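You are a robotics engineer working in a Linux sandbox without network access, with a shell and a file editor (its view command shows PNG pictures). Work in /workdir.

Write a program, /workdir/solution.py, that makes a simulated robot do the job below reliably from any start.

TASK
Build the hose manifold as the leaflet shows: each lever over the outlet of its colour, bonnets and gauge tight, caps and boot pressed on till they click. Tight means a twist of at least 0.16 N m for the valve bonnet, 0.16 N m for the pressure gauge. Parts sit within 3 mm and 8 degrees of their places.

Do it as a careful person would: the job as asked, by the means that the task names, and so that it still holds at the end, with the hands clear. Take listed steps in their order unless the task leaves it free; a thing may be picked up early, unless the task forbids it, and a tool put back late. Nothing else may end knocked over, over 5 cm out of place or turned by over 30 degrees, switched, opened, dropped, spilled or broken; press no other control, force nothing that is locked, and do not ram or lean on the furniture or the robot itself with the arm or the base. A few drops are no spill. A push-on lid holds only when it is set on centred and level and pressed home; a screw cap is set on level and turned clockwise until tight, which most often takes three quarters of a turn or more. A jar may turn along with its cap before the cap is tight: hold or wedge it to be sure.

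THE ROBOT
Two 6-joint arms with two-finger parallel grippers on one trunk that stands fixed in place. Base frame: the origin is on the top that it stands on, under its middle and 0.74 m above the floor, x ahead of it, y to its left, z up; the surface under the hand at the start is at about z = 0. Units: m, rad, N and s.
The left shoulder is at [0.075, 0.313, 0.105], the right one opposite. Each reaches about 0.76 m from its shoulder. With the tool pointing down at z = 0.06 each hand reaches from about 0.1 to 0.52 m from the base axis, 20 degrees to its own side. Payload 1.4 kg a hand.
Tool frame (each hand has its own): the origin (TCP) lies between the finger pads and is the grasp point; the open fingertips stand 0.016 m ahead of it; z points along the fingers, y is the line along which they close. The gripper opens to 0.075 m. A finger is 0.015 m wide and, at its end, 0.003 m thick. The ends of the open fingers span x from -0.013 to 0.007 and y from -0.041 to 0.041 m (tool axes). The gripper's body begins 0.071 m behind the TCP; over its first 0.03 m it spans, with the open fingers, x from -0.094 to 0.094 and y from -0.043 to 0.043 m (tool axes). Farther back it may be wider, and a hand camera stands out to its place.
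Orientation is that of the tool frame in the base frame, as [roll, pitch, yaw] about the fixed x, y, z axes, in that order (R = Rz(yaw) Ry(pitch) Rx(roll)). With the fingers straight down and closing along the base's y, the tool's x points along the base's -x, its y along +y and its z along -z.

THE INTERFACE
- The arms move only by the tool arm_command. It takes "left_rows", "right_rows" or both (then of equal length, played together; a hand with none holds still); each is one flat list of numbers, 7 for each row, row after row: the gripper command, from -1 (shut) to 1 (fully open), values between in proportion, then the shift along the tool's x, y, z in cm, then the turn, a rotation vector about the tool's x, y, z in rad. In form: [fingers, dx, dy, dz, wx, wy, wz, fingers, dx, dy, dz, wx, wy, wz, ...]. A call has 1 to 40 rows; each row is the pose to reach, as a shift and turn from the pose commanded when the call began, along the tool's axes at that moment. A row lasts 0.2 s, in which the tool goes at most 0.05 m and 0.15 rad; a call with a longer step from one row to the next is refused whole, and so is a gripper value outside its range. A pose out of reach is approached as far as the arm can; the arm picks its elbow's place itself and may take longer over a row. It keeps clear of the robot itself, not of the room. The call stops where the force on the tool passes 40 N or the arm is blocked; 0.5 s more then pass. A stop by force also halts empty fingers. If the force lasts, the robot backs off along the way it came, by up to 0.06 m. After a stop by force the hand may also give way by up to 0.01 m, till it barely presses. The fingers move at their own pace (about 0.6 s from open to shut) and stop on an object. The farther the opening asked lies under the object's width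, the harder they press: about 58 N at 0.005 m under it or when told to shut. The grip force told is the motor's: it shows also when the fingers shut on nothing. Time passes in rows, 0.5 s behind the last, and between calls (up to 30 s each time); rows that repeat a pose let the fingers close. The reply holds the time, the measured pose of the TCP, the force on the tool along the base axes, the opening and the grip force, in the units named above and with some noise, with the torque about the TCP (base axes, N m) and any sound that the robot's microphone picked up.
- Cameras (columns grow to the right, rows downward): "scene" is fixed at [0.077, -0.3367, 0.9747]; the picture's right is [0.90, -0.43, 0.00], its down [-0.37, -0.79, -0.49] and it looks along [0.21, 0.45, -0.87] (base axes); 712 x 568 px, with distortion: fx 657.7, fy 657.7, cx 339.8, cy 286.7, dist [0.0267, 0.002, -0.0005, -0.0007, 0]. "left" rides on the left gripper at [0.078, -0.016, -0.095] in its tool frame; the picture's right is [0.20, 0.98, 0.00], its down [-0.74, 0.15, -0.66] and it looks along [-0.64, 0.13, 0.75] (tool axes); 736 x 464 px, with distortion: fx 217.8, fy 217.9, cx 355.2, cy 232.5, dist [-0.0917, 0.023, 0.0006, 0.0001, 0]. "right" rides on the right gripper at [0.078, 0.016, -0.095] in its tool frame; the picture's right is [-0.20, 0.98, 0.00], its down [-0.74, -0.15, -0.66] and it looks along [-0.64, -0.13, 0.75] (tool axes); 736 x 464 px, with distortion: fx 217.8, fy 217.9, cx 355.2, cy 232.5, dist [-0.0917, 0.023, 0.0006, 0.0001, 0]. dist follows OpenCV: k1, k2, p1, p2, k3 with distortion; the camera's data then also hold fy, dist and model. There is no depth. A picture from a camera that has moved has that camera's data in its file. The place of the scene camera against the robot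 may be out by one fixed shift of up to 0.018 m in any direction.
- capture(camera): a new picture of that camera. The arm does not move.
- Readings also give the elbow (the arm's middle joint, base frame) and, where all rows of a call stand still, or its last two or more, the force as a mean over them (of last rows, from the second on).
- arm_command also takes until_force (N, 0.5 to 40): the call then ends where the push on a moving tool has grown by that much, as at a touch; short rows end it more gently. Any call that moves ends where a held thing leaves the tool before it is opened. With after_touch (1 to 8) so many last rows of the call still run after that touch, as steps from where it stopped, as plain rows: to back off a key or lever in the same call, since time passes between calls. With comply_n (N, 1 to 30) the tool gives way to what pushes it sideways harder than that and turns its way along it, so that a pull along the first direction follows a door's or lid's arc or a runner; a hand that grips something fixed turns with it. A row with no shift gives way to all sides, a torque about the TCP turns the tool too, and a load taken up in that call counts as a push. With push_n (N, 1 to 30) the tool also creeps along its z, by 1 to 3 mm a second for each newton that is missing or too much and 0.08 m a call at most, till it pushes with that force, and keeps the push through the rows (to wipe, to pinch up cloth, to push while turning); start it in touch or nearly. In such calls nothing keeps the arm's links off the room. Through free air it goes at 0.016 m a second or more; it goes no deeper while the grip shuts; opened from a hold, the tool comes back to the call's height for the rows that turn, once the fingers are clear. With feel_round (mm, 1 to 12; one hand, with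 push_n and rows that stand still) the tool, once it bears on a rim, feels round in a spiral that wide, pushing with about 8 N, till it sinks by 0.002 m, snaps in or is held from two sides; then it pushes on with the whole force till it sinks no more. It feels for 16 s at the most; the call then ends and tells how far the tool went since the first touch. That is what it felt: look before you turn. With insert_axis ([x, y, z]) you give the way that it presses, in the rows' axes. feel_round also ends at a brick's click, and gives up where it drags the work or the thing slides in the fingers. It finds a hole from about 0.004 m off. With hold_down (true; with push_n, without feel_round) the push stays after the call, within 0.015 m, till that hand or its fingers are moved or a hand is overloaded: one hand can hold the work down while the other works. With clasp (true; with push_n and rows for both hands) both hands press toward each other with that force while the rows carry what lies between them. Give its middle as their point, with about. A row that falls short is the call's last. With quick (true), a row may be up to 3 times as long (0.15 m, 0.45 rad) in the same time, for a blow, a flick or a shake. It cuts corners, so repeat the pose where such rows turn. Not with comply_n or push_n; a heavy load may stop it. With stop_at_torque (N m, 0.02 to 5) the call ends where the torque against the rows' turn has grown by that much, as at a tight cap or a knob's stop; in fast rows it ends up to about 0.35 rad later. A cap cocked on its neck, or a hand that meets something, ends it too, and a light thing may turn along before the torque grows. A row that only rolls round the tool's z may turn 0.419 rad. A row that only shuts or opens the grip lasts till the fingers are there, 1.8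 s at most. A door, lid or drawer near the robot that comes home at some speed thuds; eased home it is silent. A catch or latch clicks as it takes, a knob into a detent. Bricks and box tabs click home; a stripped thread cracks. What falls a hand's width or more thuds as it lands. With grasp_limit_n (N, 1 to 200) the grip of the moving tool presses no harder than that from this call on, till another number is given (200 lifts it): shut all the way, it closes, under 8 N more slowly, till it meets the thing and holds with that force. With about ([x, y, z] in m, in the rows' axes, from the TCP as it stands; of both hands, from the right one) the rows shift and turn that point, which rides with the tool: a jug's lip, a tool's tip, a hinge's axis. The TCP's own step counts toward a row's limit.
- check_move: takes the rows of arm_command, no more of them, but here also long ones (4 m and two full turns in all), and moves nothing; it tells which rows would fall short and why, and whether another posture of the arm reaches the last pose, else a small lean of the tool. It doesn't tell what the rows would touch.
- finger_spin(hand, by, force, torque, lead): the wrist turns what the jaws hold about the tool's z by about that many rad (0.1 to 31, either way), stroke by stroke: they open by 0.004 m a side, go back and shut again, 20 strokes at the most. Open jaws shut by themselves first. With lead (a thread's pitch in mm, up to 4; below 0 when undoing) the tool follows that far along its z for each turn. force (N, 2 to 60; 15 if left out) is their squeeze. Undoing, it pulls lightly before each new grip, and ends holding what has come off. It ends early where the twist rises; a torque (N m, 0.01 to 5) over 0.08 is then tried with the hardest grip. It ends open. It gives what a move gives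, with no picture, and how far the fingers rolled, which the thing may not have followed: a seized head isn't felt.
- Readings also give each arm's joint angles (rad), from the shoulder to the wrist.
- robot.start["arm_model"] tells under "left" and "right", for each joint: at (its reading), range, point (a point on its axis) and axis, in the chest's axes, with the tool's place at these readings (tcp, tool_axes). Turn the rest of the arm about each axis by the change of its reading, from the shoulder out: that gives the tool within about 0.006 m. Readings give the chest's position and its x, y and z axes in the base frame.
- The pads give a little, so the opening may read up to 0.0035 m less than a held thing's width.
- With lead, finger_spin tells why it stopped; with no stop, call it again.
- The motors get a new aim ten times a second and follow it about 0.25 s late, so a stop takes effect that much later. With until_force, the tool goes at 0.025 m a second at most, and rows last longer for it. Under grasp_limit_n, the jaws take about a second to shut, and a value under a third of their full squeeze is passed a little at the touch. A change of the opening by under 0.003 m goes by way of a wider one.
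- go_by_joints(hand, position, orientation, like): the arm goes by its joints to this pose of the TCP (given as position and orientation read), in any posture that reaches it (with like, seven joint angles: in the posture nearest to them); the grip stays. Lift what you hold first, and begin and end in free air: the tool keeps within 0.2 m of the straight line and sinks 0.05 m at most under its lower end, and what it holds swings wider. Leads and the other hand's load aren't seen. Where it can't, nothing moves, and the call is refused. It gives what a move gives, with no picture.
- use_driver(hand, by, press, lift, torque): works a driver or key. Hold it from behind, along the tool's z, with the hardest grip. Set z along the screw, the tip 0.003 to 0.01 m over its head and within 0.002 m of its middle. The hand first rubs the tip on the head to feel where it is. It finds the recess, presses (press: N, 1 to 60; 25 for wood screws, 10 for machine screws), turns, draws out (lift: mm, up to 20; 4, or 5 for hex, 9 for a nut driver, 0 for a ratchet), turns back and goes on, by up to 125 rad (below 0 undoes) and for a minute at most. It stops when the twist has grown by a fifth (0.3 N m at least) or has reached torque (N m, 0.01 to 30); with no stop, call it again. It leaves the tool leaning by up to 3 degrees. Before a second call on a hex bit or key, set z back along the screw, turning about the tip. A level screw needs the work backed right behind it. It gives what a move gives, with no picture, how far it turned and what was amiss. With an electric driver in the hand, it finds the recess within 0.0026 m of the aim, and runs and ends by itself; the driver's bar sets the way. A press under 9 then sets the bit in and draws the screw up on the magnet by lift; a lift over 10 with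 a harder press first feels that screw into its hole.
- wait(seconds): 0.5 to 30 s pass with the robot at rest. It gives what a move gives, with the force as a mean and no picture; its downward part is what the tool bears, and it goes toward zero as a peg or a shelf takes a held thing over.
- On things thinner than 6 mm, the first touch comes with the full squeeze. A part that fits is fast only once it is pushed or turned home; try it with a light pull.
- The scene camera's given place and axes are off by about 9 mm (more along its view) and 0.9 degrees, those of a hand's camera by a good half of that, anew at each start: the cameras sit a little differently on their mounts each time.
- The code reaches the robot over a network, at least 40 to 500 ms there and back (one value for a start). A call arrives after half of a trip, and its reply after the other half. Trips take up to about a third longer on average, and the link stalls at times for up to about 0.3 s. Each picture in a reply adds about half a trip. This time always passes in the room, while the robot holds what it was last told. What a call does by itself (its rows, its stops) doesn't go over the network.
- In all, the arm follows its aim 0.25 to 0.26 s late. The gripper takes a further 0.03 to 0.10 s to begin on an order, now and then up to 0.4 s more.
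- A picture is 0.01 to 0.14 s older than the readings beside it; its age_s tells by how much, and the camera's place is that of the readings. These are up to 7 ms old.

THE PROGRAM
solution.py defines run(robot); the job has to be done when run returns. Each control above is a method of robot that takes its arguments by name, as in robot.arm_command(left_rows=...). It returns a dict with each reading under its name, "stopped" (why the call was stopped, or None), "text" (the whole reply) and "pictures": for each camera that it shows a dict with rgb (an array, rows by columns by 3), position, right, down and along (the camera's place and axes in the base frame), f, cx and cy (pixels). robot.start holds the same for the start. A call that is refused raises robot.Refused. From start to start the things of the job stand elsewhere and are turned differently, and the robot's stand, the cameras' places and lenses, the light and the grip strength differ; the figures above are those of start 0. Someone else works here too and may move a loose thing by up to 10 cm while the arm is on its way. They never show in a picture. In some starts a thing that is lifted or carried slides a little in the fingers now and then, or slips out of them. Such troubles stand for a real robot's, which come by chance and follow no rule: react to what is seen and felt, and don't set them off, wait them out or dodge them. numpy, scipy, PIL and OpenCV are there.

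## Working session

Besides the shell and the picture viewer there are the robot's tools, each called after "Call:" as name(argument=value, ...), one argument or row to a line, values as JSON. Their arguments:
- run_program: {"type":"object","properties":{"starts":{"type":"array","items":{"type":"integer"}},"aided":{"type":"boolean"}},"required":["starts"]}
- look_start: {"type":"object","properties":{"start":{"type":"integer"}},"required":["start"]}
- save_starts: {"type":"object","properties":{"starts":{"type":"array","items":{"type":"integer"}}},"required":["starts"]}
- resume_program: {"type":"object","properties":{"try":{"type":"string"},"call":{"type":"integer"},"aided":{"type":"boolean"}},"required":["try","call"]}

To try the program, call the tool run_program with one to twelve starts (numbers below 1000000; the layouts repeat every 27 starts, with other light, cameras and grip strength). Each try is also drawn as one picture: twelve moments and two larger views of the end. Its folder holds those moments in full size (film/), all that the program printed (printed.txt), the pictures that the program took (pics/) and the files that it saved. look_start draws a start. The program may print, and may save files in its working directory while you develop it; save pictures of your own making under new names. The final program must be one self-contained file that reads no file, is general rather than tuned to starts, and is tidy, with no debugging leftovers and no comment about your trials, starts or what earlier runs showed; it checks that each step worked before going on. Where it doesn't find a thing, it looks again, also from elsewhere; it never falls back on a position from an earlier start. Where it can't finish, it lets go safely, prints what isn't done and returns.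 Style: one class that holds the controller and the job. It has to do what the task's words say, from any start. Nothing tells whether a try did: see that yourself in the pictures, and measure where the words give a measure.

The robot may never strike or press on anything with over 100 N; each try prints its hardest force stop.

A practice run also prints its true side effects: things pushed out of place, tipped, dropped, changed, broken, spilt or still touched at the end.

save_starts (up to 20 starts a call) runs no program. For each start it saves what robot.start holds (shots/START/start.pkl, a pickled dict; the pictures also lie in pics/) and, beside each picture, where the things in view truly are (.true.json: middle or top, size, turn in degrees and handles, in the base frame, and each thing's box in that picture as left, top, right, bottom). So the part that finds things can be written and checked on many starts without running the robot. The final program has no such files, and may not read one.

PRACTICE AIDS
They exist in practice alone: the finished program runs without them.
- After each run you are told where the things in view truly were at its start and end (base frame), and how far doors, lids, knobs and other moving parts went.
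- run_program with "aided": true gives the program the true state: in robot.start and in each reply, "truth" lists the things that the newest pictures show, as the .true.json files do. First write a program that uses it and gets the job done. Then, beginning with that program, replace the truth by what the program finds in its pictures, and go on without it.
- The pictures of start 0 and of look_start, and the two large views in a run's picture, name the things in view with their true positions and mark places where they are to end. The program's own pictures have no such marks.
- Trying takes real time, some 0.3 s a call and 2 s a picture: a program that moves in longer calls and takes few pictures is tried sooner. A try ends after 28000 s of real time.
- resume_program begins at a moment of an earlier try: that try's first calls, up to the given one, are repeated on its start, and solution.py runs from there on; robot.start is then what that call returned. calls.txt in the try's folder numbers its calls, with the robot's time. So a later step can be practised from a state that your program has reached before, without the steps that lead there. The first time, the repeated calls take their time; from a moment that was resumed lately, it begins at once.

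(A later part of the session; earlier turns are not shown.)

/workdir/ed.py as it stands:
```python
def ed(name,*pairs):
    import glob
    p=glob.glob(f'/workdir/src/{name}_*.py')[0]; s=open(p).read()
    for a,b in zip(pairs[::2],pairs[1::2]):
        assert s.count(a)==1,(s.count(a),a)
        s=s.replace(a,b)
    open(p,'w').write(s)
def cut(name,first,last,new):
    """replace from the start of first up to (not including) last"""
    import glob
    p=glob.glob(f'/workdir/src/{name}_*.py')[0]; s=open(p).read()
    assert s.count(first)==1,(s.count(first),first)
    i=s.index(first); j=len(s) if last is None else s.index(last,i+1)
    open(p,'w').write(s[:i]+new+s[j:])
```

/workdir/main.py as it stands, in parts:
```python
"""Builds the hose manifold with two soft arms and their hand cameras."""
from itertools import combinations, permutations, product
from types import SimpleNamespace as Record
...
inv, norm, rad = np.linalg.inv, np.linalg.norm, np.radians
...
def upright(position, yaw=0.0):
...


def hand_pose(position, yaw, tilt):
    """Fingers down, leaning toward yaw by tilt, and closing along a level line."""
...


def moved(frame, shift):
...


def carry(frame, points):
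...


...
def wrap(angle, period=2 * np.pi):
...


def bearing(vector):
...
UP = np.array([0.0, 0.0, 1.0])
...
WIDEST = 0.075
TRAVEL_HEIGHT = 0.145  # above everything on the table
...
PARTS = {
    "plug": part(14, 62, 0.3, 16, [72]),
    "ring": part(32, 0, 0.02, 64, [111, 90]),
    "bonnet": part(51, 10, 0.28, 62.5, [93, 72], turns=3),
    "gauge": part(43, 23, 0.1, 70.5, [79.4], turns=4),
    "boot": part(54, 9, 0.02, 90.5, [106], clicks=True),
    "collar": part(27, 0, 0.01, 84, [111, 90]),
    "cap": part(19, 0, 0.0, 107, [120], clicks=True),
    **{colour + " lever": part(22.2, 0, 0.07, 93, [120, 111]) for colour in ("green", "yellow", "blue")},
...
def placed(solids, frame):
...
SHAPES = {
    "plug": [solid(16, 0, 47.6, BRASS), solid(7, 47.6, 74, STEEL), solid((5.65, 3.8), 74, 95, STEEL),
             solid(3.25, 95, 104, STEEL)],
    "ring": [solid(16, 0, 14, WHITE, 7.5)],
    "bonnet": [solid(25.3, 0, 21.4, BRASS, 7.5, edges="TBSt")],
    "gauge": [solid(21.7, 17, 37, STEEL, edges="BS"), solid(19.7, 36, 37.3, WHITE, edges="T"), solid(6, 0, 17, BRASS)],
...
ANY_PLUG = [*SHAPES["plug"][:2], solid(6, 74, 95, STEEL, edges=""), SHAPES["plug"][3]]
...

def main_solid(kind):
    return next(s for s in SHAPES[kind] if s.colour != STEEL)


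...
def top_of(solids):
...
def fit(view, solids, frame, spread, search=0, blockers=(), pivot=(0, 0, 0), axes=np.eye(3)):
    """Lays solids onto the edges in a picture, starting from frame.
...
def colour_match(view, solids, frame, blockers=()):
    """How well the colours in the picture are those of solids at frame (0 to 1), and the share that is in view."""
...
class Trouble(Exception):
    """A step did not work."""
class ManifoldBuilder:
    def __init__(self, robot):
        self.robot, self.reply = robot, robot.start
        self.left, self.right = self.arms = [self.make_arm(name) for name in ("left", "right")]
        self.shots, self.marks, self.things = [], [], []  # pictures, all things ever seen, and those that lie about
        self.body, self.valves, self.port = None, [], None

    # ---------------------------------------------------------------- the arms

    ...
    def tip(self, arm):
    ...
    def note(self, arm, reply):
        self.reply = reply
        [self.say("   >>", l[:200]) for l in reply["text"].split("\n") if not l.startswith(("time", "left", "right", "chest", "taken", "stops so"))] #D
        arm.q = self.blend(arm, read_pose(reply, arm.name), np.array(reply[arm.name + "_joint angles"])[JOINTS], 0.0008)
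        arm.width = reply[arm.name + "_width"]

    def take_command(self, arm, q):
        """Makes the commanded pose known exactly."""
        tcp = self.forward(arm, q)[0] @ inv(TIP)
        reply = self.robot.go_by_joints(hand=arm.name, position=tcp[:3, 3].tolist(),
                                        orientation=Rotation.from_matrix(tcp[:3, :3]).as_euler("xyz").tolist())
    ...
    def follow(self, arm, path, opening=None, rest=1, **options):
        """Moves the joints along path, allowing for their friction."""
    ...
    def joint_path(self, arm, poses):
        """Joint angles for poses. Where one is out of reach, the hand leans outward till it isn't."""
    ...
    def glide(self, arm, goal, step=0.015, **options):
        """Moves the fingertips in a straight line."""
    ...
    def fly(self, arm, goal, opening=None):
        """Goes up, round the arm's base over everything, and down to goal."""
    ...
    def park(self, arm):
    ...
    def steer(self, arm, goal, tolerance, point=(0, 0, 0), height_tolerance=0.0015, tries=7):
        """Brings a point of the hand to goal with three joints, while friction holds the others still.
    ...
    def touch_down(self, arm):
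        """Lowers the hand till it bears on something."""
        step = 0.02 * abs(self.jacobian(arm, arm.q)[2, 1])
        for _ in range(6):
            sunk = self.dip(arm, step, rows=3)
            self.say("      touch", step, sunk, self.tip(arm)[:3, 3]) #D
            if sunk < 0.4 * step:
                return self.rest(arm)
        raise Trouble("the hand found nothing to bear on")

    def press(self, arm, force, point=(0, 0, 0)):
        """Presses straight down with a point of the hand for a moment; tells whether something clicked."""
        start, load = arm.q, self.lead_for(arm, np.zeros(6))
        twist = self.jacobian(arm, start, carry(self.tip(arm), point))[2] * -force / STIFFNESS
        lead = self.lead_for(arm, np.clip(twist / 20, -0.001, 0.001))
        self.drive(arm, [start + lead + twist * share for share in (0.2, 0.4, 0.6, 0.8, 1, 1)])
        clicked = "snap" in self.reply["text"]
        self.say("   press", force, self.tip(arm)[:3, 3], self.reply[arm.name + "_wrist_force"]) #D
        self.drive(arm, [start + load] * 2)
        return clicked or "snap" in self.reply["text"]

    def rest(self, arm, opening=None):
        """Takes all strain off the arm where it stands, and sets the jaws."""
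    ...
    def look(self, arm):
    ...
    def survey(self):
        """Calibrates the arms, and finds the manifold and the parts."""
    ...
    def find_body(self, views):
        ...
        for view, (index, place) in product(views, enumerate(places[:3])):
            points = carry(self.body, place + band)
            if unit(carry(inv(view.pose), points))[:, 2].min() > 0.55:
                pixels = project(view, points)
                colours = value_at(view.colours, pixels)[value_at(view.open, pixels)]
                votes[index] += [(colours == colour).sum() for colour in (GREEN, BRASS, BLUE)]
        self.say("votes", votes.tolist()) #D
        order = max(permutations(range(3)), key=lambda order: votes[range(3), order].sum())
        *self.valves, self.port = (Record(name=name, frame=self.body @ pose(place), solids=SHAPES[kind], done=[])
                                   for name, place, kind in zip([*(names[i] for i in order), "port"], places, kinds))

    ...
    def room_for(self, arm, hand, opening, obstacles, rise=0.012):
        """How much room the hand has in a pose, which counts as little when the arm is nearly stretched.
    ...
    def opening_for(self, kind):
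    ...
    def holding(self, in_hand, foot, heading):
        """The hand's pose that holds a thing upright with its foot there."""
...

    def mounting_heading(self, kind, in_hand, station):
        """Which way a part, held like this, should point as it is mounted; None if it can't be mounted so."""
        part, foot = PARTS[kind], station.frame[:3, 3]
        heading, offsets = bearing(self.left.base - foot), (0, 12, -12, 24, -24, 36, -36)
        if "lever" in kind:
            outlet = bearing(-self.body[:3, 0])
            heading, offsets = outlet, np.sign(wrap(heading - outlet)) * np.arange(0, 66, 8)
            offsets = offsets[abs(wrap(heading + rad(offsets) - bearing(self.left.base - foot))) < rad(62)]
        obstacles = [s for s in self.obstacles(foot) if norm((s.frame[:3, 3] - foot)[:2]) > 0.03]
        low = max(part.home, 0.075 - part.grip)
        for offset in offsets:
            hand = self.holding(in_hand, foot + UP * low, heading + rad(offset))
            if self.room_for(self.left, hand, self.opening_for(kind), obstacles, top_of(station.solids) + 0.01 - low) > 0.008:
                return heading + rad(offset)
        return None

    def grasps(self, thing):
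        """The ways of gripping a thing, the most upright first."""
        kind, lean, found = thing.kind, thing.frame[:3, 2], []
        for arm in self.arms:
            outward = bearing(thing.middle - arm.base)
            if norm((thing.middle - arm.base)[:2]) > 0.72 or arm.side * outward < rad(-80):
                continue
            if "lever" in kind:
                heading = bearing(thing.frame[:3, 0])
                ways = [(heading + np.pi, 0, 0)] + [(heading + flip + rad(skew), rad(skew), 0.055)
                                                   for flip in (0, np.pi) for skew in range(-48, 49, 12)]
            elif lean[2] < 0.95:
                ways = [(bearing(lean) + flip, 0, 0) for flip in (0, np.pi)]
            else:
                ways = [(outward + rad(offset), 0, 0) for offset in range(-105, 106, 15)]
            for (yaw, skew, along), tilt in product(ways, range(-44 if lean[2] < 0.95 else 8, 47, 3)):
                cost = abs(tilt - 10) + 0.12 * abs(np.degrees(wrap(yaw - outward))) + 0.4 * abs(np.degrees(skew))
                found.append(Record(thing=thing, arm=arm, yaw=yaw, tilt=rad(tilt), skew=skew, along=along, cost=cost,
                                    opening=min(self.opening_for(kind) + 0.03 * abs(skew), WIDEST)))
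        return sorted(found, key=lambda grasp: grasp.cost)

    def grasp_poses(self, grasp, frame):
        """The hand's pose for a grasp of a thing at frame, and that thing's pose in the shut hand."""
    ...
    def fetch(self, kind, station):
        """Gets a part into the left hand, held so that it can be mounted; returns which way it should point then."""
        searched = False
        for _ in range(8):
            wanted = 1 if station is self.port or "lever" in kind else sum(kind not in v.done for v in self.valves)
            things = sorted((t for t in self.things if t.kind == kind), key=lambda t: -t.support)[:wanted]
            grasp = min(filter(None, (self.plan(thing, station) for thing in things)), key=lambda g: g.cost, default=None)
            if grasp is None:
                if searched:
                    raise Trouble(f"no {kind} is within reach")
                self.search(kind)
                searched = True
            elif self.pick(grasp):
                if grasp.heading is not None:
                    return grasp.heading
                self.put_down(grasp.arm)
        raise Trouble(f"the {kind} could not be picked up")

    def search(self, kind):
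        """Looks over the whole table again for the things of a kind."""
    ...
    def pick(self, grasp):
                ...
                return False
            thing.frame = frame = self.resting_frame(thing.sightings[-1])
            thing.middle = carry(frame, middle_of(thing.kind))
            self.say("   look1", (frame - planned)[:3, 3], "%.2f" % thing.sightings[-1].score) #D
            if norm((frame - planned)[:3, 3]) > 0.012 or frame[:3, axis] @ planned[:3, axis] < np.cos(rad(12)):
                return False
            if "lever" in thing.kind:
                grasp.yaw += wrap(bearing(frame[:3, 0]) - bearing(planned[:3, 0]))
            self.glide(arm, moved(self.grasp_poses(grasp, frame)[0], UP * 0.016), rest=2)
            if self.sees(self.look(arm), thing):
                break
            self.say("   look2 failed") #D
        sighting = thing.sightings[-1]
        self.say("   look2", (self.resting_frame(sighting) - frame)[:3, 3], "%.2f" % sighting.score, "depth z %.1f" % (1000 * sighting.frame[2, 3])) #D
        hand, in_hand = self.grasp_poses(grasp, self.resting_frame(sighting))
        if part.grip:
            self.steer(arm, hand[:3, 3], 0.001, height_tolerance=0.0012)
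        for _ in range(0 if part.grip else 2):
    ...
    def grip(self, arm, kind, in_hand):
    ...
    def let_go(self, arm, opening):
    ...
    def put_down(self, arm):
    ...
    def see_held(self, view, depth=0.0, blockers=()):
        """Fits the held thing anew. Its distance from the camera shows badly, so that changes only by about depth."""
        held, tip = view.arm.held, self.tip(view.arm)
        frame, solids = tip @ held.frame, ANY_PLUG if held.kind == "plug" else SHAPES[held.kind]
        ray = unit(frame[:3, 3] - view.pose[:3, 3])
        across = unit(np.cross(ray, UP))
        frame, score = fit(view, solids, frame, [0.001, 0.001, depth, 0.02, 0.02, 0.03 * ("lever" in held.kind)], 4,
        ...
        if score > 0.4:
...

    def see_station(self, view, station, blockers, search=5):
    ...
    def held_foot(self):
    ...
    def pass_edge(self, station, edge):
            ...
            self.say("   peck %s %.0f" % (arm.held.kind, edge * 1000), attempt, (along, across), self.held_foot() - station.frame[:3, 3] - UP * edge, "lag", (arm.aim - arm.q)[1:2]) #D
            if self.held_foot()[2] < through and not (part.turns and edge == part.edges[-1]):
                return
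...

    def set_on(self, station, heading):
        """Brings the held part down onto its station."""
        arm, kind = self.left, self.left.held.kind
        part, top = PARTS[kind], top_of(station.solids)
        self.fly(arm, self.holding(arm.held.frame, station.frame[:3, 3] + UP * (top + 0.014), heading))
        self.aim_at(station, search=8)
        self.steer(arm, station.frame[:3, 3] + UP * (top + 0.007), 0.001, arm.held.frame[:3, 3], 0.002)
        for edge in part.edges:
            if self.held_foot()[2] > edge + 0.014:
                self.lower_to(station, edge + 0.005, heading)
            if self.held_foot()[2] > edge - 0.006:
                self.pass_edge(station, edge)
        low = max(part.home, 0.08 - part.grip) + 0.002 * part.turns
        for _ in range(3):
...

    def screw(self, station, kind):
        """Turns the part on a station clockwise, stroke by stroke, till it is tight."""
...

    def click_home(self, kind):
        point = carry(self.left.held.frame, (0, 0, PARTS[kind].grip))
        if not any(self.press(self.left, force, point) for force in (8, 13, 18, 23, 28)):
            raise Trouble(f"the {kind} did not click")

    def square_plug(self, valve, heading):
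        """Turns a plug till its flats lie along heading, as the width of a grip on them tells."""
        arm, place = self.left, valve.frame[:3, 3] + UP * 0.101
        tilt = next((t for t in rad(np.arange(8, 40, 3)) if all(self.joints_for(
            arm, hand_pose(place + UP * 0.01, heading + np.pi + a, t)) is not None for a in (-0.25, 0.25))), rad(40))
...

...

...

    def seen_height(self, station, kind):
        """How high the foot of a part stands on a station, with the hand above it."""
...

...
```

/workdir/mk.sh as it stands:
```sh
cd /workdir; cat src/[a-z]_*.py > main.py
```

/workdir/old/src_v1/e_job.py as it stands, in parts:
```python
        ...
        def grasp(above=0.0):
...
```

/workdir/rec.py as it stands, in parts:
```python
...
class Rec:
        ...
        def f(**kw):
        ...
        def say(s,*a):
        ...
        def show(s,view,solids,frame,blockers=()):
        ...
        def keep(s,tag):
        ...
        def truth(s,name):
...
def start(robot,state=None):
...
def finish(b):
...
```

View /workdir/v/leaf0.png

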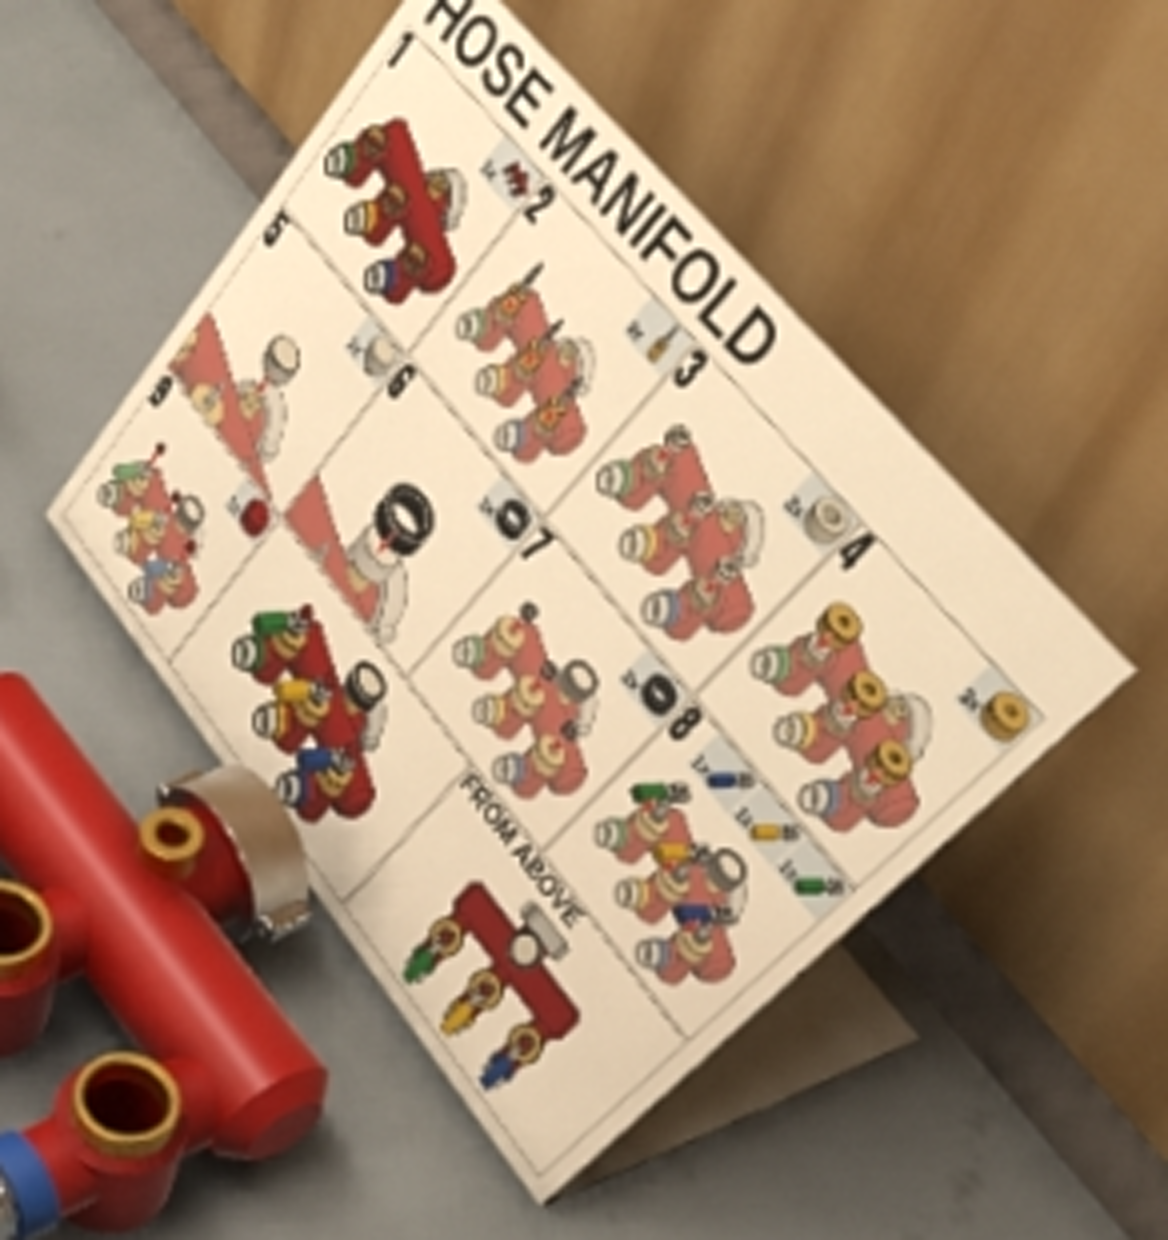

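```bash
cd /workdir && python lay.py && ls shots/0 shots/0/pics && cat shots/0/pics/000_scene.true.json | head -c 2500
```

```text
{'valve lever', 'spacer collar', 'manifold body', 'stem cap', 'gland ring', 'valve bonnet', 'valve plug'}
[(0, [([0.476, 0.174], -87.0)]), (1, [([0.424, 0.191], -91.0)]), (2, [([0.447, 0.251], -83.0)]), (3, [([0.444, 0.2], -90.0)]), (4, [([0.44, 0.3], -90.0)]), (5, [([0.43, 0.206], -90.0)]), (6, [([0.454, 0.225], 177.0)]), (7, [([0.462, 0.313], -87.0)]), (8, [([0.468, 0.269], -90.0)]), (9, [([0.425, 0.111], -85.0)]), (10, [([0.458, 0.251], 2.0)]), (11, [([0.393, 0.239], -92.0)]), (12, [([0.384, 0.28], -93.0)]), (13, [([0.474, 0.2], -88.0)]), (14, [([0.449, 0.231], -86.0)]), (15, [([0.452, 0.356], -86.0)]), (16, [([0.466, 0.201], -96.0)]), (17, [([0.397, 0.161], -96.0)]), (18, [([0.455, 0.087], -87.0)]), (19, [([0.483, 0.142], -88.0)]), (20, [([0.383, 0.264], -96.0)]), (21, [([0.409, 0.08], -90.0)]), (22, [([0.457, 0.229], -101.0)]), (23, [([0.46, 0.263], -85.0)]), (24, [([0.482, 0.199], -91.0)]), (25, [([0.462, 0.142], -91.0)]), (26, [([0.463, 0.206], -90.0)])]
shots/0:
pics
start.pkl

shots/0/pics:
000_left.json
000_left.png
000_left.true.json
000_right.json
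000_right.png
000_right.true.json
000_scene.json
000_scene.png
000_scene.true.json
{"time_s": 0.0, "things": [{"name": "manifold body", "centre": [0.476, 0.174, 0.04], "size": [0.25, 0.208, 0.08], "yaw": -87.0, "tilt": 0, "foot_top_z": [0.0, 0.08], "box": [348, 168, 502, 313]}, {"name": "valve plug", "centre": [0.176, 0.573, 0.052], "size": [0.032, 0.032, 0.104], "yaw": 69.0, "tilt": 0, "foot_top_z": [0.0, 0.104], "box": [179, 104, 201, 151]}, {"name": "gland ring", "centre": [0.437, 0.579, 0.007], "size": [0.032, 0.032, 0.014], "yaw": 124.0, "tilt": 0, "foot_top_z": [0.0, 0.014], "box": [307, 90, 324, 106]}, {"name": "spacer collar", "centre": [0.436, -0.189, 0.005], "size": [0.027, 0.027, 0.009], "yaw": -149.0, "tilt": 0, "foot_top_z": [0.0, 0.009], "box": [517, 432, 537, 451]}, {"name": "valve lever", "centre": [0.222, -0.122, 0.008], "size": [0.023, 0.102, 0.016], "yaw": -69.0, "tilt": 0, "foot_top_z": [0.0, 0.016], "box": [349, 431, 406, 491]}, {"name": "valve plug", "centre": [0.251, 0.652, 0.052], "size": [0.032, 0.032, 0.104], "yaw": -1.0, "tilt": 0, "foot_top_z": [0.0, 0.104], "box": [203, 63, 216, 111]}, {"name": "gland ring", "centre": [0.318, 0.483, 0.007], "size": [0.032, 0.032, 0.014], "yaw": 70.0, "tilt": 0, "foot_top_z": [0.0, 0.014], "box": [270, 142, 288, 159]}, {"name": "spacer collar", "centre": [0.248, -0.268, 0.005], "size": [0.027, 0.027, 0.009], "yaw": -165.0, "tilt": 0, "foot_top_z": [0.0, 0.009]}, {"name": "valve lever", "centre": [0.521, -0.196, 0.008], "size": [0.023, 0.102, 0.016], "yaw": 142.0, "tilt": 0, "foot_top_z": [0.0, 0.016], "box": [568, 388, 587, 438]}, {"name": "valve plug", "centre": [0.598, 0.52, 0.052], "size": [0.032, 0.032, 0.104], "yaw": -126.0, "tilt": 0, "foot_top_z": [0.0, 0.104], "box": [393, 53, 410, 100]}, {"name": "gland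 ring", "centre": [0.548, 0.399, 0.007], "size": [0.032, 0.032, 0.014], "yaw": 88.0, "tilt": 0, "foot_top_z": [0.0, 0.014], "box": [398, 133, 415, 150]}, {"name": "spacer collar", "centre": [0.222, -0.209, 0.005], "size": [0.027, 0.027, 0.009], "yaw": 43.0, "tilt": 0, "foot_top_z": [0.0, 0.009], "box": [395, 508, 414, 529]}, {"name": "valve lever", "centre": [0.358, -0.106, 0.008], "size": [0.023, 0.102, 0.016], "yaw": 10.0, "tilt": 0, "foot_top_z": [0.0, 0.016], "box": [425, 381, 480, 444]}, {"name": "valve bonnet", "centre": [0.24, 0.378, 0.011], "size": [0.052, 0.052, 0.022], "yaw": 92.0, "tilt": 0, "foot_top_z": [0.0, 0.022], "box": [245, 190, 275, 220]}, {"name": "stem cap", "centre": [0.226, 0.185, 0.007], "size": [0.019, 0.019, 0.013], "yaw": -16.0, "tilt": 0, "f
```

View /workdir/v/a.png

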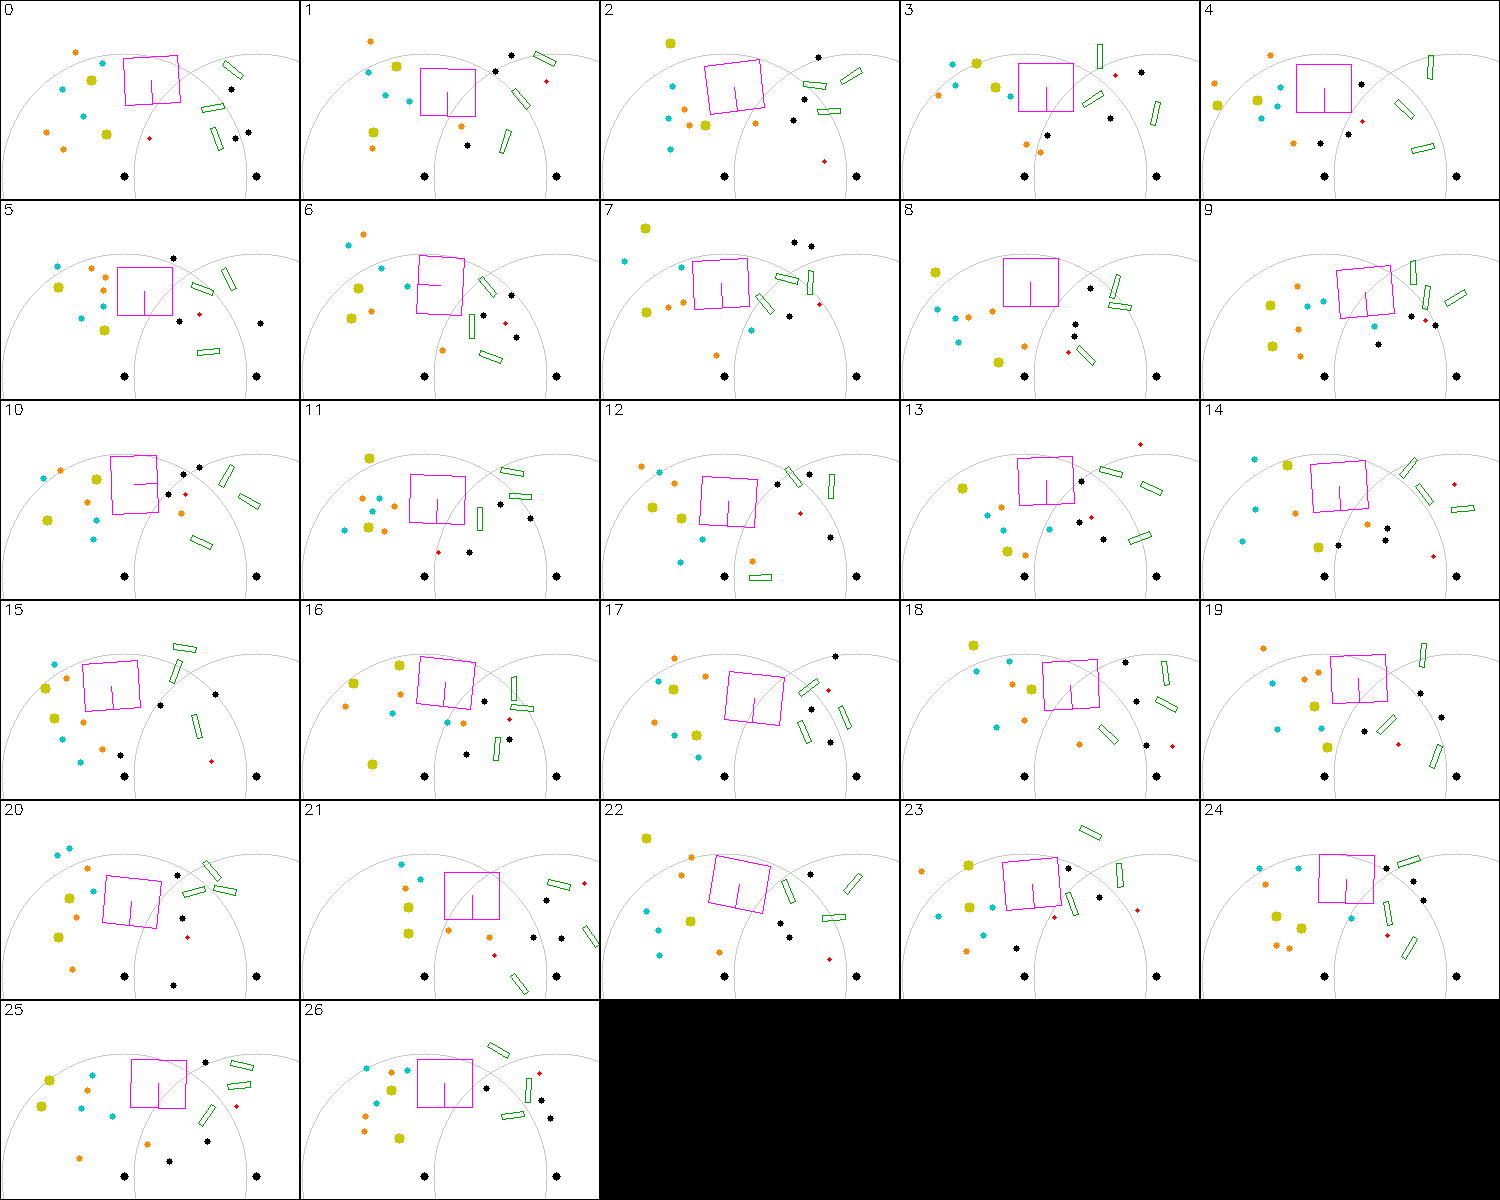

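```bash
cd /workdir && cat > /tmp/e1.py <<'EOF'
from ed import *
ed('a','"cap": part(19, 0, 0.0, 107, [120], clicks=True)','"cap": part(19, 0, 0.0, 111.5, [120], clicks=True)')
ed('b','''def main_solid(kind):''','''def shape_of(kind):
    return ANY_PLUG if kind == "plug" else SHAPES[kind]


def main_solid(kind):''')
ed('c','''        self.body, self.valves, self.port = None, [], None
''','''        self.body, self.valves, self.port = None, [], None
        self.fast = False  # whether the part in work has clicked home or has been screwed tight
''',
'''        arm.width = reply[arm.name + "_width"]

    def take''','''        arm.width = reply[arm.name + "_width"]
        sounds = [word for word in re.findall("[a-z]+", reply["text"]) if word in ("snap", "pop")]
        if sounds:
            self.fast = sounds[-1] == "snap"

    def take''',
'''for a moment; tells whether something clicked."""''','''for a moment."""''',
'''        clicked = "snap" in self.reply["text"]
''','',
'''        return clicked or "snap" in self.reply["text"]
''','')
ed('a','from itertools import','import re\nfrom itertools import')
cut('e','    def mounting_heading(','    def grasps(','''    def can_mount(self, kind, in_hand, station, heading):
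        part, foot = PARTS[kind], station.frame[:3, 3]
        obstacles = [s for s in self.obstacles(foot) if norm((s.frame[:3, 3] - foot)[:2]) > 0.03]
        low = max(part.home, 0.075 - part.grip)
        hand = self.holding(in_hand, foot + UP * low, heading)
        return self.room_for(self.left, hand, self.opening_for(kind), obstacles, top_of(station.solids) + 0.01 - low) > 0.008

    def mounting_heading(self, kind, in_hand, station):
        """Which way a part, held like this, should point as it is mounted; None if it can't be mounted so."""
        inward = bearing(self.left.base - station.frame[:3, 3])
        headings = [station.heading] if "lever" in kind else inward + rad([0, 12, -12, 24, -24, 36, -36])
        return next((heading for heading in headings if self.can_mount(kind, in_hand, station, heading)), None)

    def lever_heading(self, kind, valve):
        """The way nearest to its outlet in which a lever can be set on."""
        outlet, inward = bearing(-self.body[:3, 0]), bearing(self.left.base - valve.frame[:3, 3])
        for heading in outlet + np.sign(wrap(inward - outlet)) * rad(np.arange(0, 66, 8)):
            if abs(wrap(heading - inward)) < rad(62) and self.can_mount(
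                    kind, inv(hand_pose(UP * 0.003, np.pi, rad(26))), valve, heading):
                return heading
        raise Trouble(f"the {valve.name} valve is out of reach")

''')
ed('e','''solids=SHAPES[kind], done=[])
''','''solids=SHAPES[kind], done=[],
                                          heading=0.0)
''',
'''            if grasp is None:
                if searched:
                    raise Trouble(f"no {kind} is within reach")
                self.search(kind)
                searched = True
''','''            if not searched and (grasp is None or len(things) < wanted):
                self.search(kind)
                searched = True
            elif grasp is None:
                raise Trouble(f"no {kind} is within reach")
''',
'''            self.glide(arm, moved(self.grasp_poses(grasp, frame)[0], UP * 0.016), rest=2)
''','''            hand = self.grasp_poses(grasp, frame)[0]
            if self.room_for(arm, hand, grasp.opening, self.obstacles(thing.middle, but=thing)) < min(0.001, grasp.room / 4):
                self.say("   no room") #D
                return False
            self.glide(arm, moved(hand, UP * 0.016), rest=2)
''',
'''frame, solids = tip @ held.frame, ANY_PLUG if held.kind == "plug" else SHAPES[held.kind]''','''frame, solids = tip @ held.frame, shape_of(held.kind)''',
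'''            if self.held_foot()[2] < through and not (part.turns and edge == part.edges[-1]):''',
'''            if self.fast or self.held_foot()[2] < through and not (part.turns and edge == part.edges[-1]):''',
'''    def set_on(self, station, heading):
        """Brings the held part down onto its station."""
        arm, kind = self.left, self.left.held.kind
        part, top = PARTS[kind], top_of(station.solids)
''','''    def bring(self, station, heading):
        """Brings the held part over its station."""
        arm, top = self.left, top_of(station.solids)
''',
'''arm.held.frame[:3, 3], 0.002)
        for edge in part.edges:
''','''arm.held.frame[:3, 3], 0.002)

    def set_on(self, station, heading):
        """Works the held part down onto its station."""
        part = PARTS[self.left.held.kind]
        for edge in part.edges:
''',
'''                        return self.rest(arm)
            turned''','''                        self.fast = True
                        return self.rest(arm)
            turned''')
cut('e','    def click_home(','    def square_plug','''    def click_home(self, kind):
        point = carry(self.left.held.frame, (0, 0, PARTS[kind].grip))
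        for force in (8, 13, 18, 23, 28):
            if not self.fast:
                self.press(self.left, force, point)
        if not self.fast:
            raise Trouble(f"the {kind} did not click")

''')
cut('e','    def seen_height(',None,'''    def swing_lever(self, valve, angle):
        """Pushes a lever, which points off its outlet by angle, round with the shut fingertips."""
        arm, outlet, side = self.left, bearing(-self.body[:3, 0]), np.sign(angle)

        def hand(angle, gap=0.0, height=0.093):
            place = carry(upright(valve.frame[:3, 3], outlet + angle), (0.056, side * (0.0173 + gap), height))
            return hand_pose(place, bearing(place - arm.base), rad(12))

        self.say("   swing %.1f" % np.degrees(angle)) #D
        self.fly(arm, hand(angle, 0.007, 0.13), 0)
        self.glide(arm, hand(angle, 0.007), 0.01)
        self.follow(arm, self.joint_path(arm, [hand(a) for a in np.linspace(angle, side * 0.03, int(abs(angle) / 0.07) + 3)]))
        self.steer(arm, hand(0)[:3, 3], 0.001, height_tolerance=0.003, tries=3)
        self.glide(arm, hand(0, 0.006, 0.1), 0.005)
        self.glide(arm, hand(0, 0.006, 0.13))
        valve.heading = outlet

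    def seen_on(self, station, kind):
        """Where a part stands on a station; None if it isn't there."""
        arm, solids, home, foot = self.left, shape_of(kind), PARTS[kind].home, station.frame[:3, 3]
        if norm(self.tip(arm)[:2, 3] - foot[:2]) > 0.03 or self.tip(arm)[2, 3] < 0.11:
            self.fly(arm, hand_pose(foot + UP * TRAVEL_HEIGHT, bearing(foot - arm.base), rad(10)), WIDEST)
        view = self.look(arm)
        self.see_station(view, station, placed(solids, upright(foot + UP * home, station.heading)))
        fixed, found = placed(station.solids, station.frame), []
        for height in np.arange(home, top_of(station.solids) + 0.003, 0.009):
            frame, edges = fit(view, solids, upright(station.frame[:3, 3] + UP * height, station.heading),
                               [0.0004, 0.0004, 0.004, 0, 0, 0.1 * ("lever" in kind)], 6, fixed)
            found.append((edges * colour_match(view, solids, frame, fixed)[0], frame))
        score, frame = max(found, key=lambda f: f[0])
        self.show(view, solids, frame, fixed) #D
        self.say("  CHECK", kind, "%.2f" % score, frame[:3, 3] - station.frame[:3, 3] - UP * home, "heading %.1f" % np.degrees(wrap(bearing(frame[:3, 0]) - station.heading)), "fast" * self.fast, " ".join("%.2f" % f[0] for f in found)) #D
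        self.truth(kind.split()[-1]) #D
        return frame if score > 0.25 else None

    def take_again(self, station, kind, frame):
        """Grips a part that stands on its station but isn't home; returns which way it points."""
        arm, part, foot = self.left, PARTS[kind], frame[:3, 3]
        for tilt in rad(np.arange(11, 33, 3)):
            in_hand = inv(hand_pose(UP * max(part.grip, 0.003), np.pi, tilt))
            heading = self.mounting_heading(kind, in_hand, station)
            if heading is not None:
                hand = self.holding(in_hand, foot, heading)
                self.fly(arm, moved(hand, UP * 0.04), self.opening_for(kind))
                self.glide(arm, hand, 0.01)
                self.steer(arm, hand[:3, 3], 0.001)
                self.grip(arm, kind, in_hand)
                self.see_held(self.look(arm), 0.0015, placed(station.solids, station.frame))
                return heading
        raise Trouble(f"the {kind} is out of reach")

    # ---------------------------------------------------------------- the job

    def mount(self, kind, station, frame):
        """Puts a part in its place. If it already stands on its station, frame tells where."""
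        arm, part, self.fast = self.left, PARTS[kind], False
        if frame is None:
            if "lever" in kind:
                station.heading = self.lever_heading(kind, station)
                self.square_plug(station, station.heading)
            heading = self.fetch(kind, station)
            self.bring(station, heading)
        else:
            heading = self.take_again(station, kind, frame)
        self.set_on(station, heading)
        if part.turns:
            self.screw(station, kind)
        if part.clicks:
            self.click_home(kind)
        self.let_go(arm, self.opening_for(kind))
        self.glide(arm, moved(self.tip(arm), UP * 0.045), 0.01)

    def free_hands(self):
        """Lifts the hands clear after a mishap, and puts down what they hold."""
        for arm in self.arms:
            try:
                if not arm.held and arm.opening == 0:
                    self.rest(arm, min(arm.width + 0.02, WIDEST))
                self.glide(arm, moved(self.tip(arm), UP * max(0.135 - self.tip(arm)[2, 3], 0)), 0.008)
                if arm.held:
                    self.put_down(arm)
            except (Trouble, self.robot.Refused) as trouble:
                print(f"{arm.name} hand: {trouble}")
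                self.say("TROUBLE freeing", trouble) #D

    def install(self, kind, station):
        """Mounts a part, again and again till it is seen to sit right."""
        part, frame, outlet = PARTS[kind], None, bearing(-self.body[:3, 0])
        for _ in range(7):
            try:
                if "lever" in kind and frame is not None and frame[2, 3] < part.home + 0.006:
                    self.swing_lever(station, wrap(bearing(frame[:3, 0]) - outlet))
                else:
                    self.mount(kind, station, frame)
            except (Trouble, self.robot.Refused) as trouble:
                print(f"{kind}: {trouble}")
                self.say("TROUBLE", trouble) #D
                self.free_hands()
            frame = self.seen_on(station, kind)
            if frame is None or frame[2, 3] > part.home + 0.006 or ((part.turns or part.clicks) and not self.fast):
                continue
            if "lever" not in kind or abs(wrap(bearing(frame[:3, 0]) - outlet)) < rad(3):
                station.solids = station.solids + placed(shape_of(kind), upright(UP * part.home, np.pi))
                station.done.append(kind)
                return
        raise Trouble(f"the {kind} could not be mounted")

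    def steps(self):
        """The leaflet's steps in their order, the farthest valve first."""
        valves = sorted(self.valves, key=lambda valve: -norm(valve.frame[:3, 3] - self.left.base))
        return [*product(("plug", "ring", "bonnet"), valves), ("gauge", self.port), ("boot", self.port),
                *product(["collar"], valves), *((valve.name + " lever", valve) for valve in valves), *product(["cap"], valves)]
''')
EOF
python /tmp/e1.py && sh mk.sh && cat > solution.py <<'EOF'
import sys; sys.path.insert(0,'/workdir')
from main import *
import rec
def run(robot):
    rec.whole(robot)
EOF
cat >> rec.py <<'EOF'
def whole(robot,state=None,only=None,limit=1500):
    """The job, going on with the other stations after a failure, with a checkpoint after each step."""
    import main,traceback,shutil
    b=start(robot,state); shutil.copy(main.__file__,'main_copy.txt'); failed=[]; t0=time.time()
    try:
        if state is None: b.survey(); b.keep('survey')
        for kind,st in b.steps():
            if kind in st.done or st.name in failed: continue
            if only and not only(kind,st): break
            if len(b.robot.log)>limit: b.say('LIMIT'); break
            b.say('=====',kind,st.name,'t=%.0f real=%.0f'%(b.reply['time'],time.time()-t0))
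            try: b.install(kind,st); b.keep(kind.split()[-1]+'_'+st.name)
            except main.Trouble as e: b.say('FAILED',kind,st.name,e); failed.append(st.name)
            finish(b)
        for a in b.arms: b.park(a)
        b.say('END',failed,'t=%.0f real=%.0f'%(b.reply['time'],time.time()-t0))
    except Exception: b.say('CRASH',traceback.format_exc())
    finally: finish(b)
EOF
python -c "import main"
```

```text
(no output)
```

Call:
run_program(
  starts=[0,1,2,3,5,6],
  aided=true,
)

```text
start 0: the simulator could not run this start; take another

start 1: the program ran to its end; ended at 4895 s after 2196 calls; force stops 0; side effects: none; picture: runs/031_start1/film.png
truly, at the start (base frame, m): manifold body middle [0.424, 0.191, 0.04], turned -91.0 degrees; valve plug middle [0.18, 0.533, 0.052], turned 85.0 degrees; gland ring middle [0.411, 0.477, 0.007], turned -118.0 degrees; spacer collar middle [0.586, -0.097, 0.005], turned -21.0 degrees; valve lever middle [0.396, -0.142, 0.008], turned 132.0 degrees; valve plug middle [0.277, 0.129, 0.052], turned -178.0 degrees; gland ring middle [0.383, 0.364, 0.007], turned 83.0 degrees; spacer collar middle [0.194, 0.104, 0.005], turned 115.0 degrees; valve lever middle [0.569, -0.249, 0.008], turned -25.0 degrees; valve plug middle [0.644, 0.542, 0.052], turned -103.0 degrees; gland ring middle [0.51, 0.552, 0.007], turned -149.0 degrees; spacer collar middle [0.515, -0.025, 0.005], turned -50.0 degrees; valve lever middle [0.209, -0.069, 0.008], turned -109.0 degrees; valve bonnet middle [0.535, 0.426, 0.011], turned -103.0 degrees; stem cap middle [0.47, -0.257, 0.007], turned 74.0 degrees; valve bonnet middle [0.251, 0.531, 0.011], turned 153.0 degrees
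truly, at the end (base frame, m): manifold body middle [0.424, 0.191, 0.04], turned -91.0 degrees; spacer collar middle [0.586, -0.097, 0.005], turned -21.0 degrees; valve lever middle [0.396, -0.142, 0.008], turned 132.0 degrees; gland ring middle [0.383, 0.364, 0.007], turned 83.0 degrees; spacer collar middle [0.393, 0.096, 0.088], turned 132.0 degrees; valve lever middle [0.356, 0.192, 0.099], turned -91.0 degrees; valve plug middle [0.652, 0.556, 0.052], turned 75.0 degrees; spacer collar middle [0.393, 0.191, 0.088], turned -47.0 degrees; valve lever middle [0.355, 0.096, 0.099], turned -90.0 degrees; valve bonnet middle [0.393, 0.096, 0.073], turned -149.0 degrees; stem cap middle [0.393, 0.191, 0.118], turned 65.0 degrees; valve bonnet middle [0.394, 0.191, 0.073], turned 70.0 degrees; stem cap middle [0.392, 0.096, 0.118], turned -25.0 degrees; valve bonnet middle [0.288, 0.429, 0.011], turned 11.0 degrees; stem cap middle [0.213, 0.58, 0.007], turned -73.0 degrees; pressure gauge middle [0.137, 0.241, 0.022], turned 88.0 degrees
plug: the fingers did not get hold of the plug
plug: the plug slipped out of the fingers
plug: the arm was stopped on its way
plug: no plug is within reach
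plug: no plug is within reach
plug: no plug is within reach
plug: no plug is within reach
gauge: the fingers did not get hold of the gauge
gauge: the arm was stopped on its way
gauge: no gauge is within reach
gauge: no gauge is within reach
gauge: no gauge is within reach
gauge: no gauge is within reach
gauge: no gauge is within reach
cap: the cap would not go on
cap: the cap would not go on
cap: the cap would not go on
cap: the cap would not go on
cap: the cap would not go on
cap: the cap would not go on

start 2: the program ran to its end; ended at 4720 s after 2394 calls; force stops 0; side effects: wt gauge on the floor; wt gauge broken; picture: runs/031_start2/film.png
truly, at the start (base frame, m): manifold body middle [0.447, 0.251, 0.04], turned -83.0 degrees; valve plug middle [0.348, 0.48, 0.052], turned 50.0 degrees; gland ring middle [0.176, 0.545, 0.007], turned 108.0 degrees; spacer collar middle [0.395, -0.067, 0.005], turned -9.0 degrees; valve lever middle [0.455, -0.113, 0.008], turned 174.0 degrees; valve plug middle [0.28, 0.455, 0.052], turned 138.0 degrees; gland ring middle [0.31, 0.551, 0.007], turned 14.0 degrees; spacer collar middle [0.577, -0.13, 0.005], turned 89.0 degrees; valve lever middle [0.342, -0.178, 0.008], turned -177.0 degrees; valve plug middle [0.288, 0.158, 0.052], turned 31.0 degrees; gland ring middle [0.452, 0.532, 0.007], turned 134.0 degrees; spacer collar middle [0.302, -0.017, 0.005], turned -32.0 degrees; valve lever middle [0.495, -0.278, 0.008], turned -148.0 degrees; valve bonnet middle [0.635, 0.545, 0.011], turned -96.0 degrees; stem cap middle [0.123, -0.157, 0.007], turned -124.0 degrees; valve bonnet middle [0.281, 0.384, 0.011], turned -76.0 degrees
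truly, at the end (base frame, m): manifold body middle [0.447, 0.251, 0.04], turned -83.0 degrees; spacer collar middle [0.416, 0.247, 0.088], turned 26.0 degrees; valve lever middle [0.369, 0.337, 0.099], turned -82.0 degrees; valve plug middle [0.405, 0.342, 0.068], turned 98.0 degrees; spacer collar middle [0.406, 0.342, 0.088], turned 93.0 degrees; valve lever middle [0.38, 0.243, 0.099], turned -83.0 degrees; spacer collar middle [0.429, 0.153, 0.088], turned -4.0 degrees; valve lever middle [0.391, 0.148, 0.099], turned -83.0 degrees; valve bonnet middle [0.406, 0.342, 0.073], turned -112.0 degrees; stem cap middle [0.206, 0.584, 0.007], turned -166.0 degrees; valve bonnet middle [0.428, 0.153, 0.073], turned -87.0 degrees; stem cap middle [0.417, 0.247, 0.118], turned 64.0 degrees; valve bonnet middle [0.417, 0.247, 0.073], turned -5.0 degrees; stem cap middle [0.428, 0.153, 0.118], turned -103.0 degrees; pressure gauge middle [0.443, -1.215, -0.718], turned 83.0 degrees; gauge boot middle [0.189, 0.174, 0.011], turned -57.0 degrees
bonnet: the bonnet slipped out of the fingers
gauge: the fingers lost the gauge
gauge: no gauge is within reach
gauge: no gauge is within reach
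gauge: no gauge is within reach
gauge: no gauge is within reach
gauge: no gauge is within reach
gauge: no gauge is within reach
cap: the cap would not go on
cap: the cap would not go on
cap: the cap would not go on
cap: the cap would not go on
cap: the cap would not go on
cap: the cap would not go on

start 3: the program ran to its end; ended at 4408 s after 2209 calls; force stops 0; side effects: none; picture: runs/031_start3/film.png
truly, at the start (base frame, m): manifold body middle [0.444, 0.2, 0.04], turned -90.0 degrees; valve plug middle [0.199, 0.29, 0.052], turned 137.0 degrees; gland ring middle [0.407, 0.362, 0.007], turned 7.0 degrees; spacer collar middle [0.512, -0.233, 0.005], turned -171.0 degrees; valve lever middle [0.331, -0.297, 0.008], turned 78.0 degrees; valve plug middle [0.161, 0.227, 0.052], turned -58.0 degrees; gland ring middle [0.544, 0.626, 0.007], turned -154.0 degrees; spacer collar middle [0.239, 0.194, 0.005], turned -35.0 degrees; valve lever middle [0.581, -0.046, 0.008], turned 91.0 degrees; valve plug middle [0.409, 0.69, 0.052], turned 144.0 degrees; gland ring middle [0.454, 0.611, 0.007], turned -95.0 degrees; spacer collar middle [0.31, -0.091, 0.005], turned -2.0 degrees; valve lever middle [0.394, -0.013, 0.008], turned 32.0 degrees; valve bonnet middle [0.549, 0.515, 0.011], turned 52.0 degrees; stem cap middle [0.496, -0.117, 0.007], turned 96.0 degrees; valve bonnet middle [0.444, 0.431, 0.011], turned -71.0 degrees
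truly, at the end (base frame, m): manifold body middle [0.444, 0.2, 0.04], turned -90.0 degrees; valve plug middle [0.414, 0.105, 0.068], turned 167.0 degrees; spacer collar middle [0.208, 0.585, 0.005], turned -119.0 degrees; valve lever middle [0.331, -0.297, 0.008], turned 78.0 degrees; valve plug middle [0.415, 0.199, 0.068], turned 18.0 degrees; spacer collar middle [0.414, 0.199, 0.088], turned -3.0 degrees; valve lever middle [0.581, -0.046, 0.008], turned 91.0 degrees; valve plug middle [0.414, 0.294, 0.068], turned 96.0 degrees; spacer collar middle [0.414, 0.104, 0.088], turned 26.0 degrees; valve lever middle [0.394, -0.013, 0.008], turned 32.0 degrees; valve bonnet middle [0.414, 0.294, 0.073], turned 28.0 degrees; stem cap middle [0.496, -0.117, 0.007], turned 96.0 degrees; valve bonnet middle [0.415, 0.104, 0.073], turned -114.0 degrees; stem cap middle [0.364, -0.225, 0.007], turned -20.0 degrees; valve bonnet middle [0.414, 0.199, 0.073], turned 20.0 degrees; stem cap middle [0.218, -0.142, 0.007], turned 110.0 degrees
plug: the plug would not go on
boot: the boot would not go on
boot: no boot is within reach
boot: the boot did not click
collar: the collar would not go on
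collar: the collar would not go on
collar: the collar would not go on
collar: the collar would not go on
collar: the collar would not go on
collar: the collar would not go on

start 5: the program ran to its end; ended at 4425 s after 1671 calls; force stops 0; side effects: none; picture: runs/031_start5/film.png
truly, at the start (base frame, m): manifold body middle [0.43, 0.206, 0.04], turned -90.0 degrees; valve plug middle [0.529, 0.446, 0.052], turned -98.0 degrees; gland ring middle [0.361, 0.394, 0.007], turned 14.0 degrees; spacer collar middle [0.298, 0.047, 0.005], turned -19.0 degrees; valve lever middle [0.165, -0.084, 0.008], turned 5.0 degrees; valve plug middle [0.434, 0.394, 0.052], turned 21.0 degrees; gland ring middle [0.313, 0.492, 0.007], turned -6.0 degrees; spacer collar middle [0.29, -0.32, 0.005], turned -179.0 degrees; valve lever middle [0.482, -0.177, 0.008], turned 118.0 degrees; valve plug middle [0.49, 0.383, 0.052], turned -100.0 degrees; gland ring middle [0.539, 0.603, 0.007], turned 68.0 degrees; spacer collar middle [0.571, 0.076, 0.005], turned 35.0 degrees; valve lever middle [0.439, -0.057, 0.008], turned -20.0 degrees; valve bonnet middle [0.258, 0.39, 0.011], turned 127.0 degrees; stem cap middle [0.329, -0.041, 0.007], turned 130.0 degrees; valve bonnet middle [0.444, 0.598, 0.011], turned -94.0 degrees
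truly, at the end (base frame, m): manifold body middle [0.43, 0.206, 0.04], turned -90.0 degrees; valve plug middle [0.401, 0.301, 0.068], turned -114.0 degrees; spacer collar middle [0.399, 0.112, 0.088], turned 28.0 degrees; valve lever middle [0.165, -0.084, 0.008], turned 5.0 degrees; valve plug middle [0.4, 0.207, 0.068], turned -7.0 degrees; spacer collar middle [0.4, 0.207, 0.088], turned 175.0 degrees; valve lever middle [0.482, -0.177, 0.008], turned 118.0 degrees; valve plug middle [0.399, 0.112, 0.068], turned -138.0 degrees; spacer collar middle [0.571, 0.076, 0.005], turned 35.0 degrees; valve lever middle [0.439, -0.057, 0.008], turned -20.0 degrees; valve bonnet middle [0.4, 0.112, 0.073], turned 73.0 degrees; valve bonnet middle [0.401, 0.302, 0.073], turned -131.0 degrees; stem cap middle [0.297, 0.128, 0.007], turned 166.0 degrees; valve bonnet middle [0.4, 0.207, 0.073], turned -129.0 degrees; pressure gauge middle [0.388, -0.067, 0.022], turned 72.0 degrees; gauge boot middle [0.22, 0.08, 0.011], turned 131.0 degrees
ring: the fingers did not get hold of the ring
gauge: no gauge is within reach
gauge: no gauge is within reach
gauge: no gauge is within reach
gauge: no gauge is within reach
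gauge: no gauge is within reach
gauge: no gauge is within reach
gauge: no gauge is within reach
collar: no collar is within reach
collar: no collar is within reach
collar: no collar is within reach
collar: no collar is within reach
collar: no collar is within reach
collar: no collar is within reach
collar: no collar is within reach
collar: no collar is within reach
collar: no collar is within reach

start 6: the simulator could not run this start; take another
```

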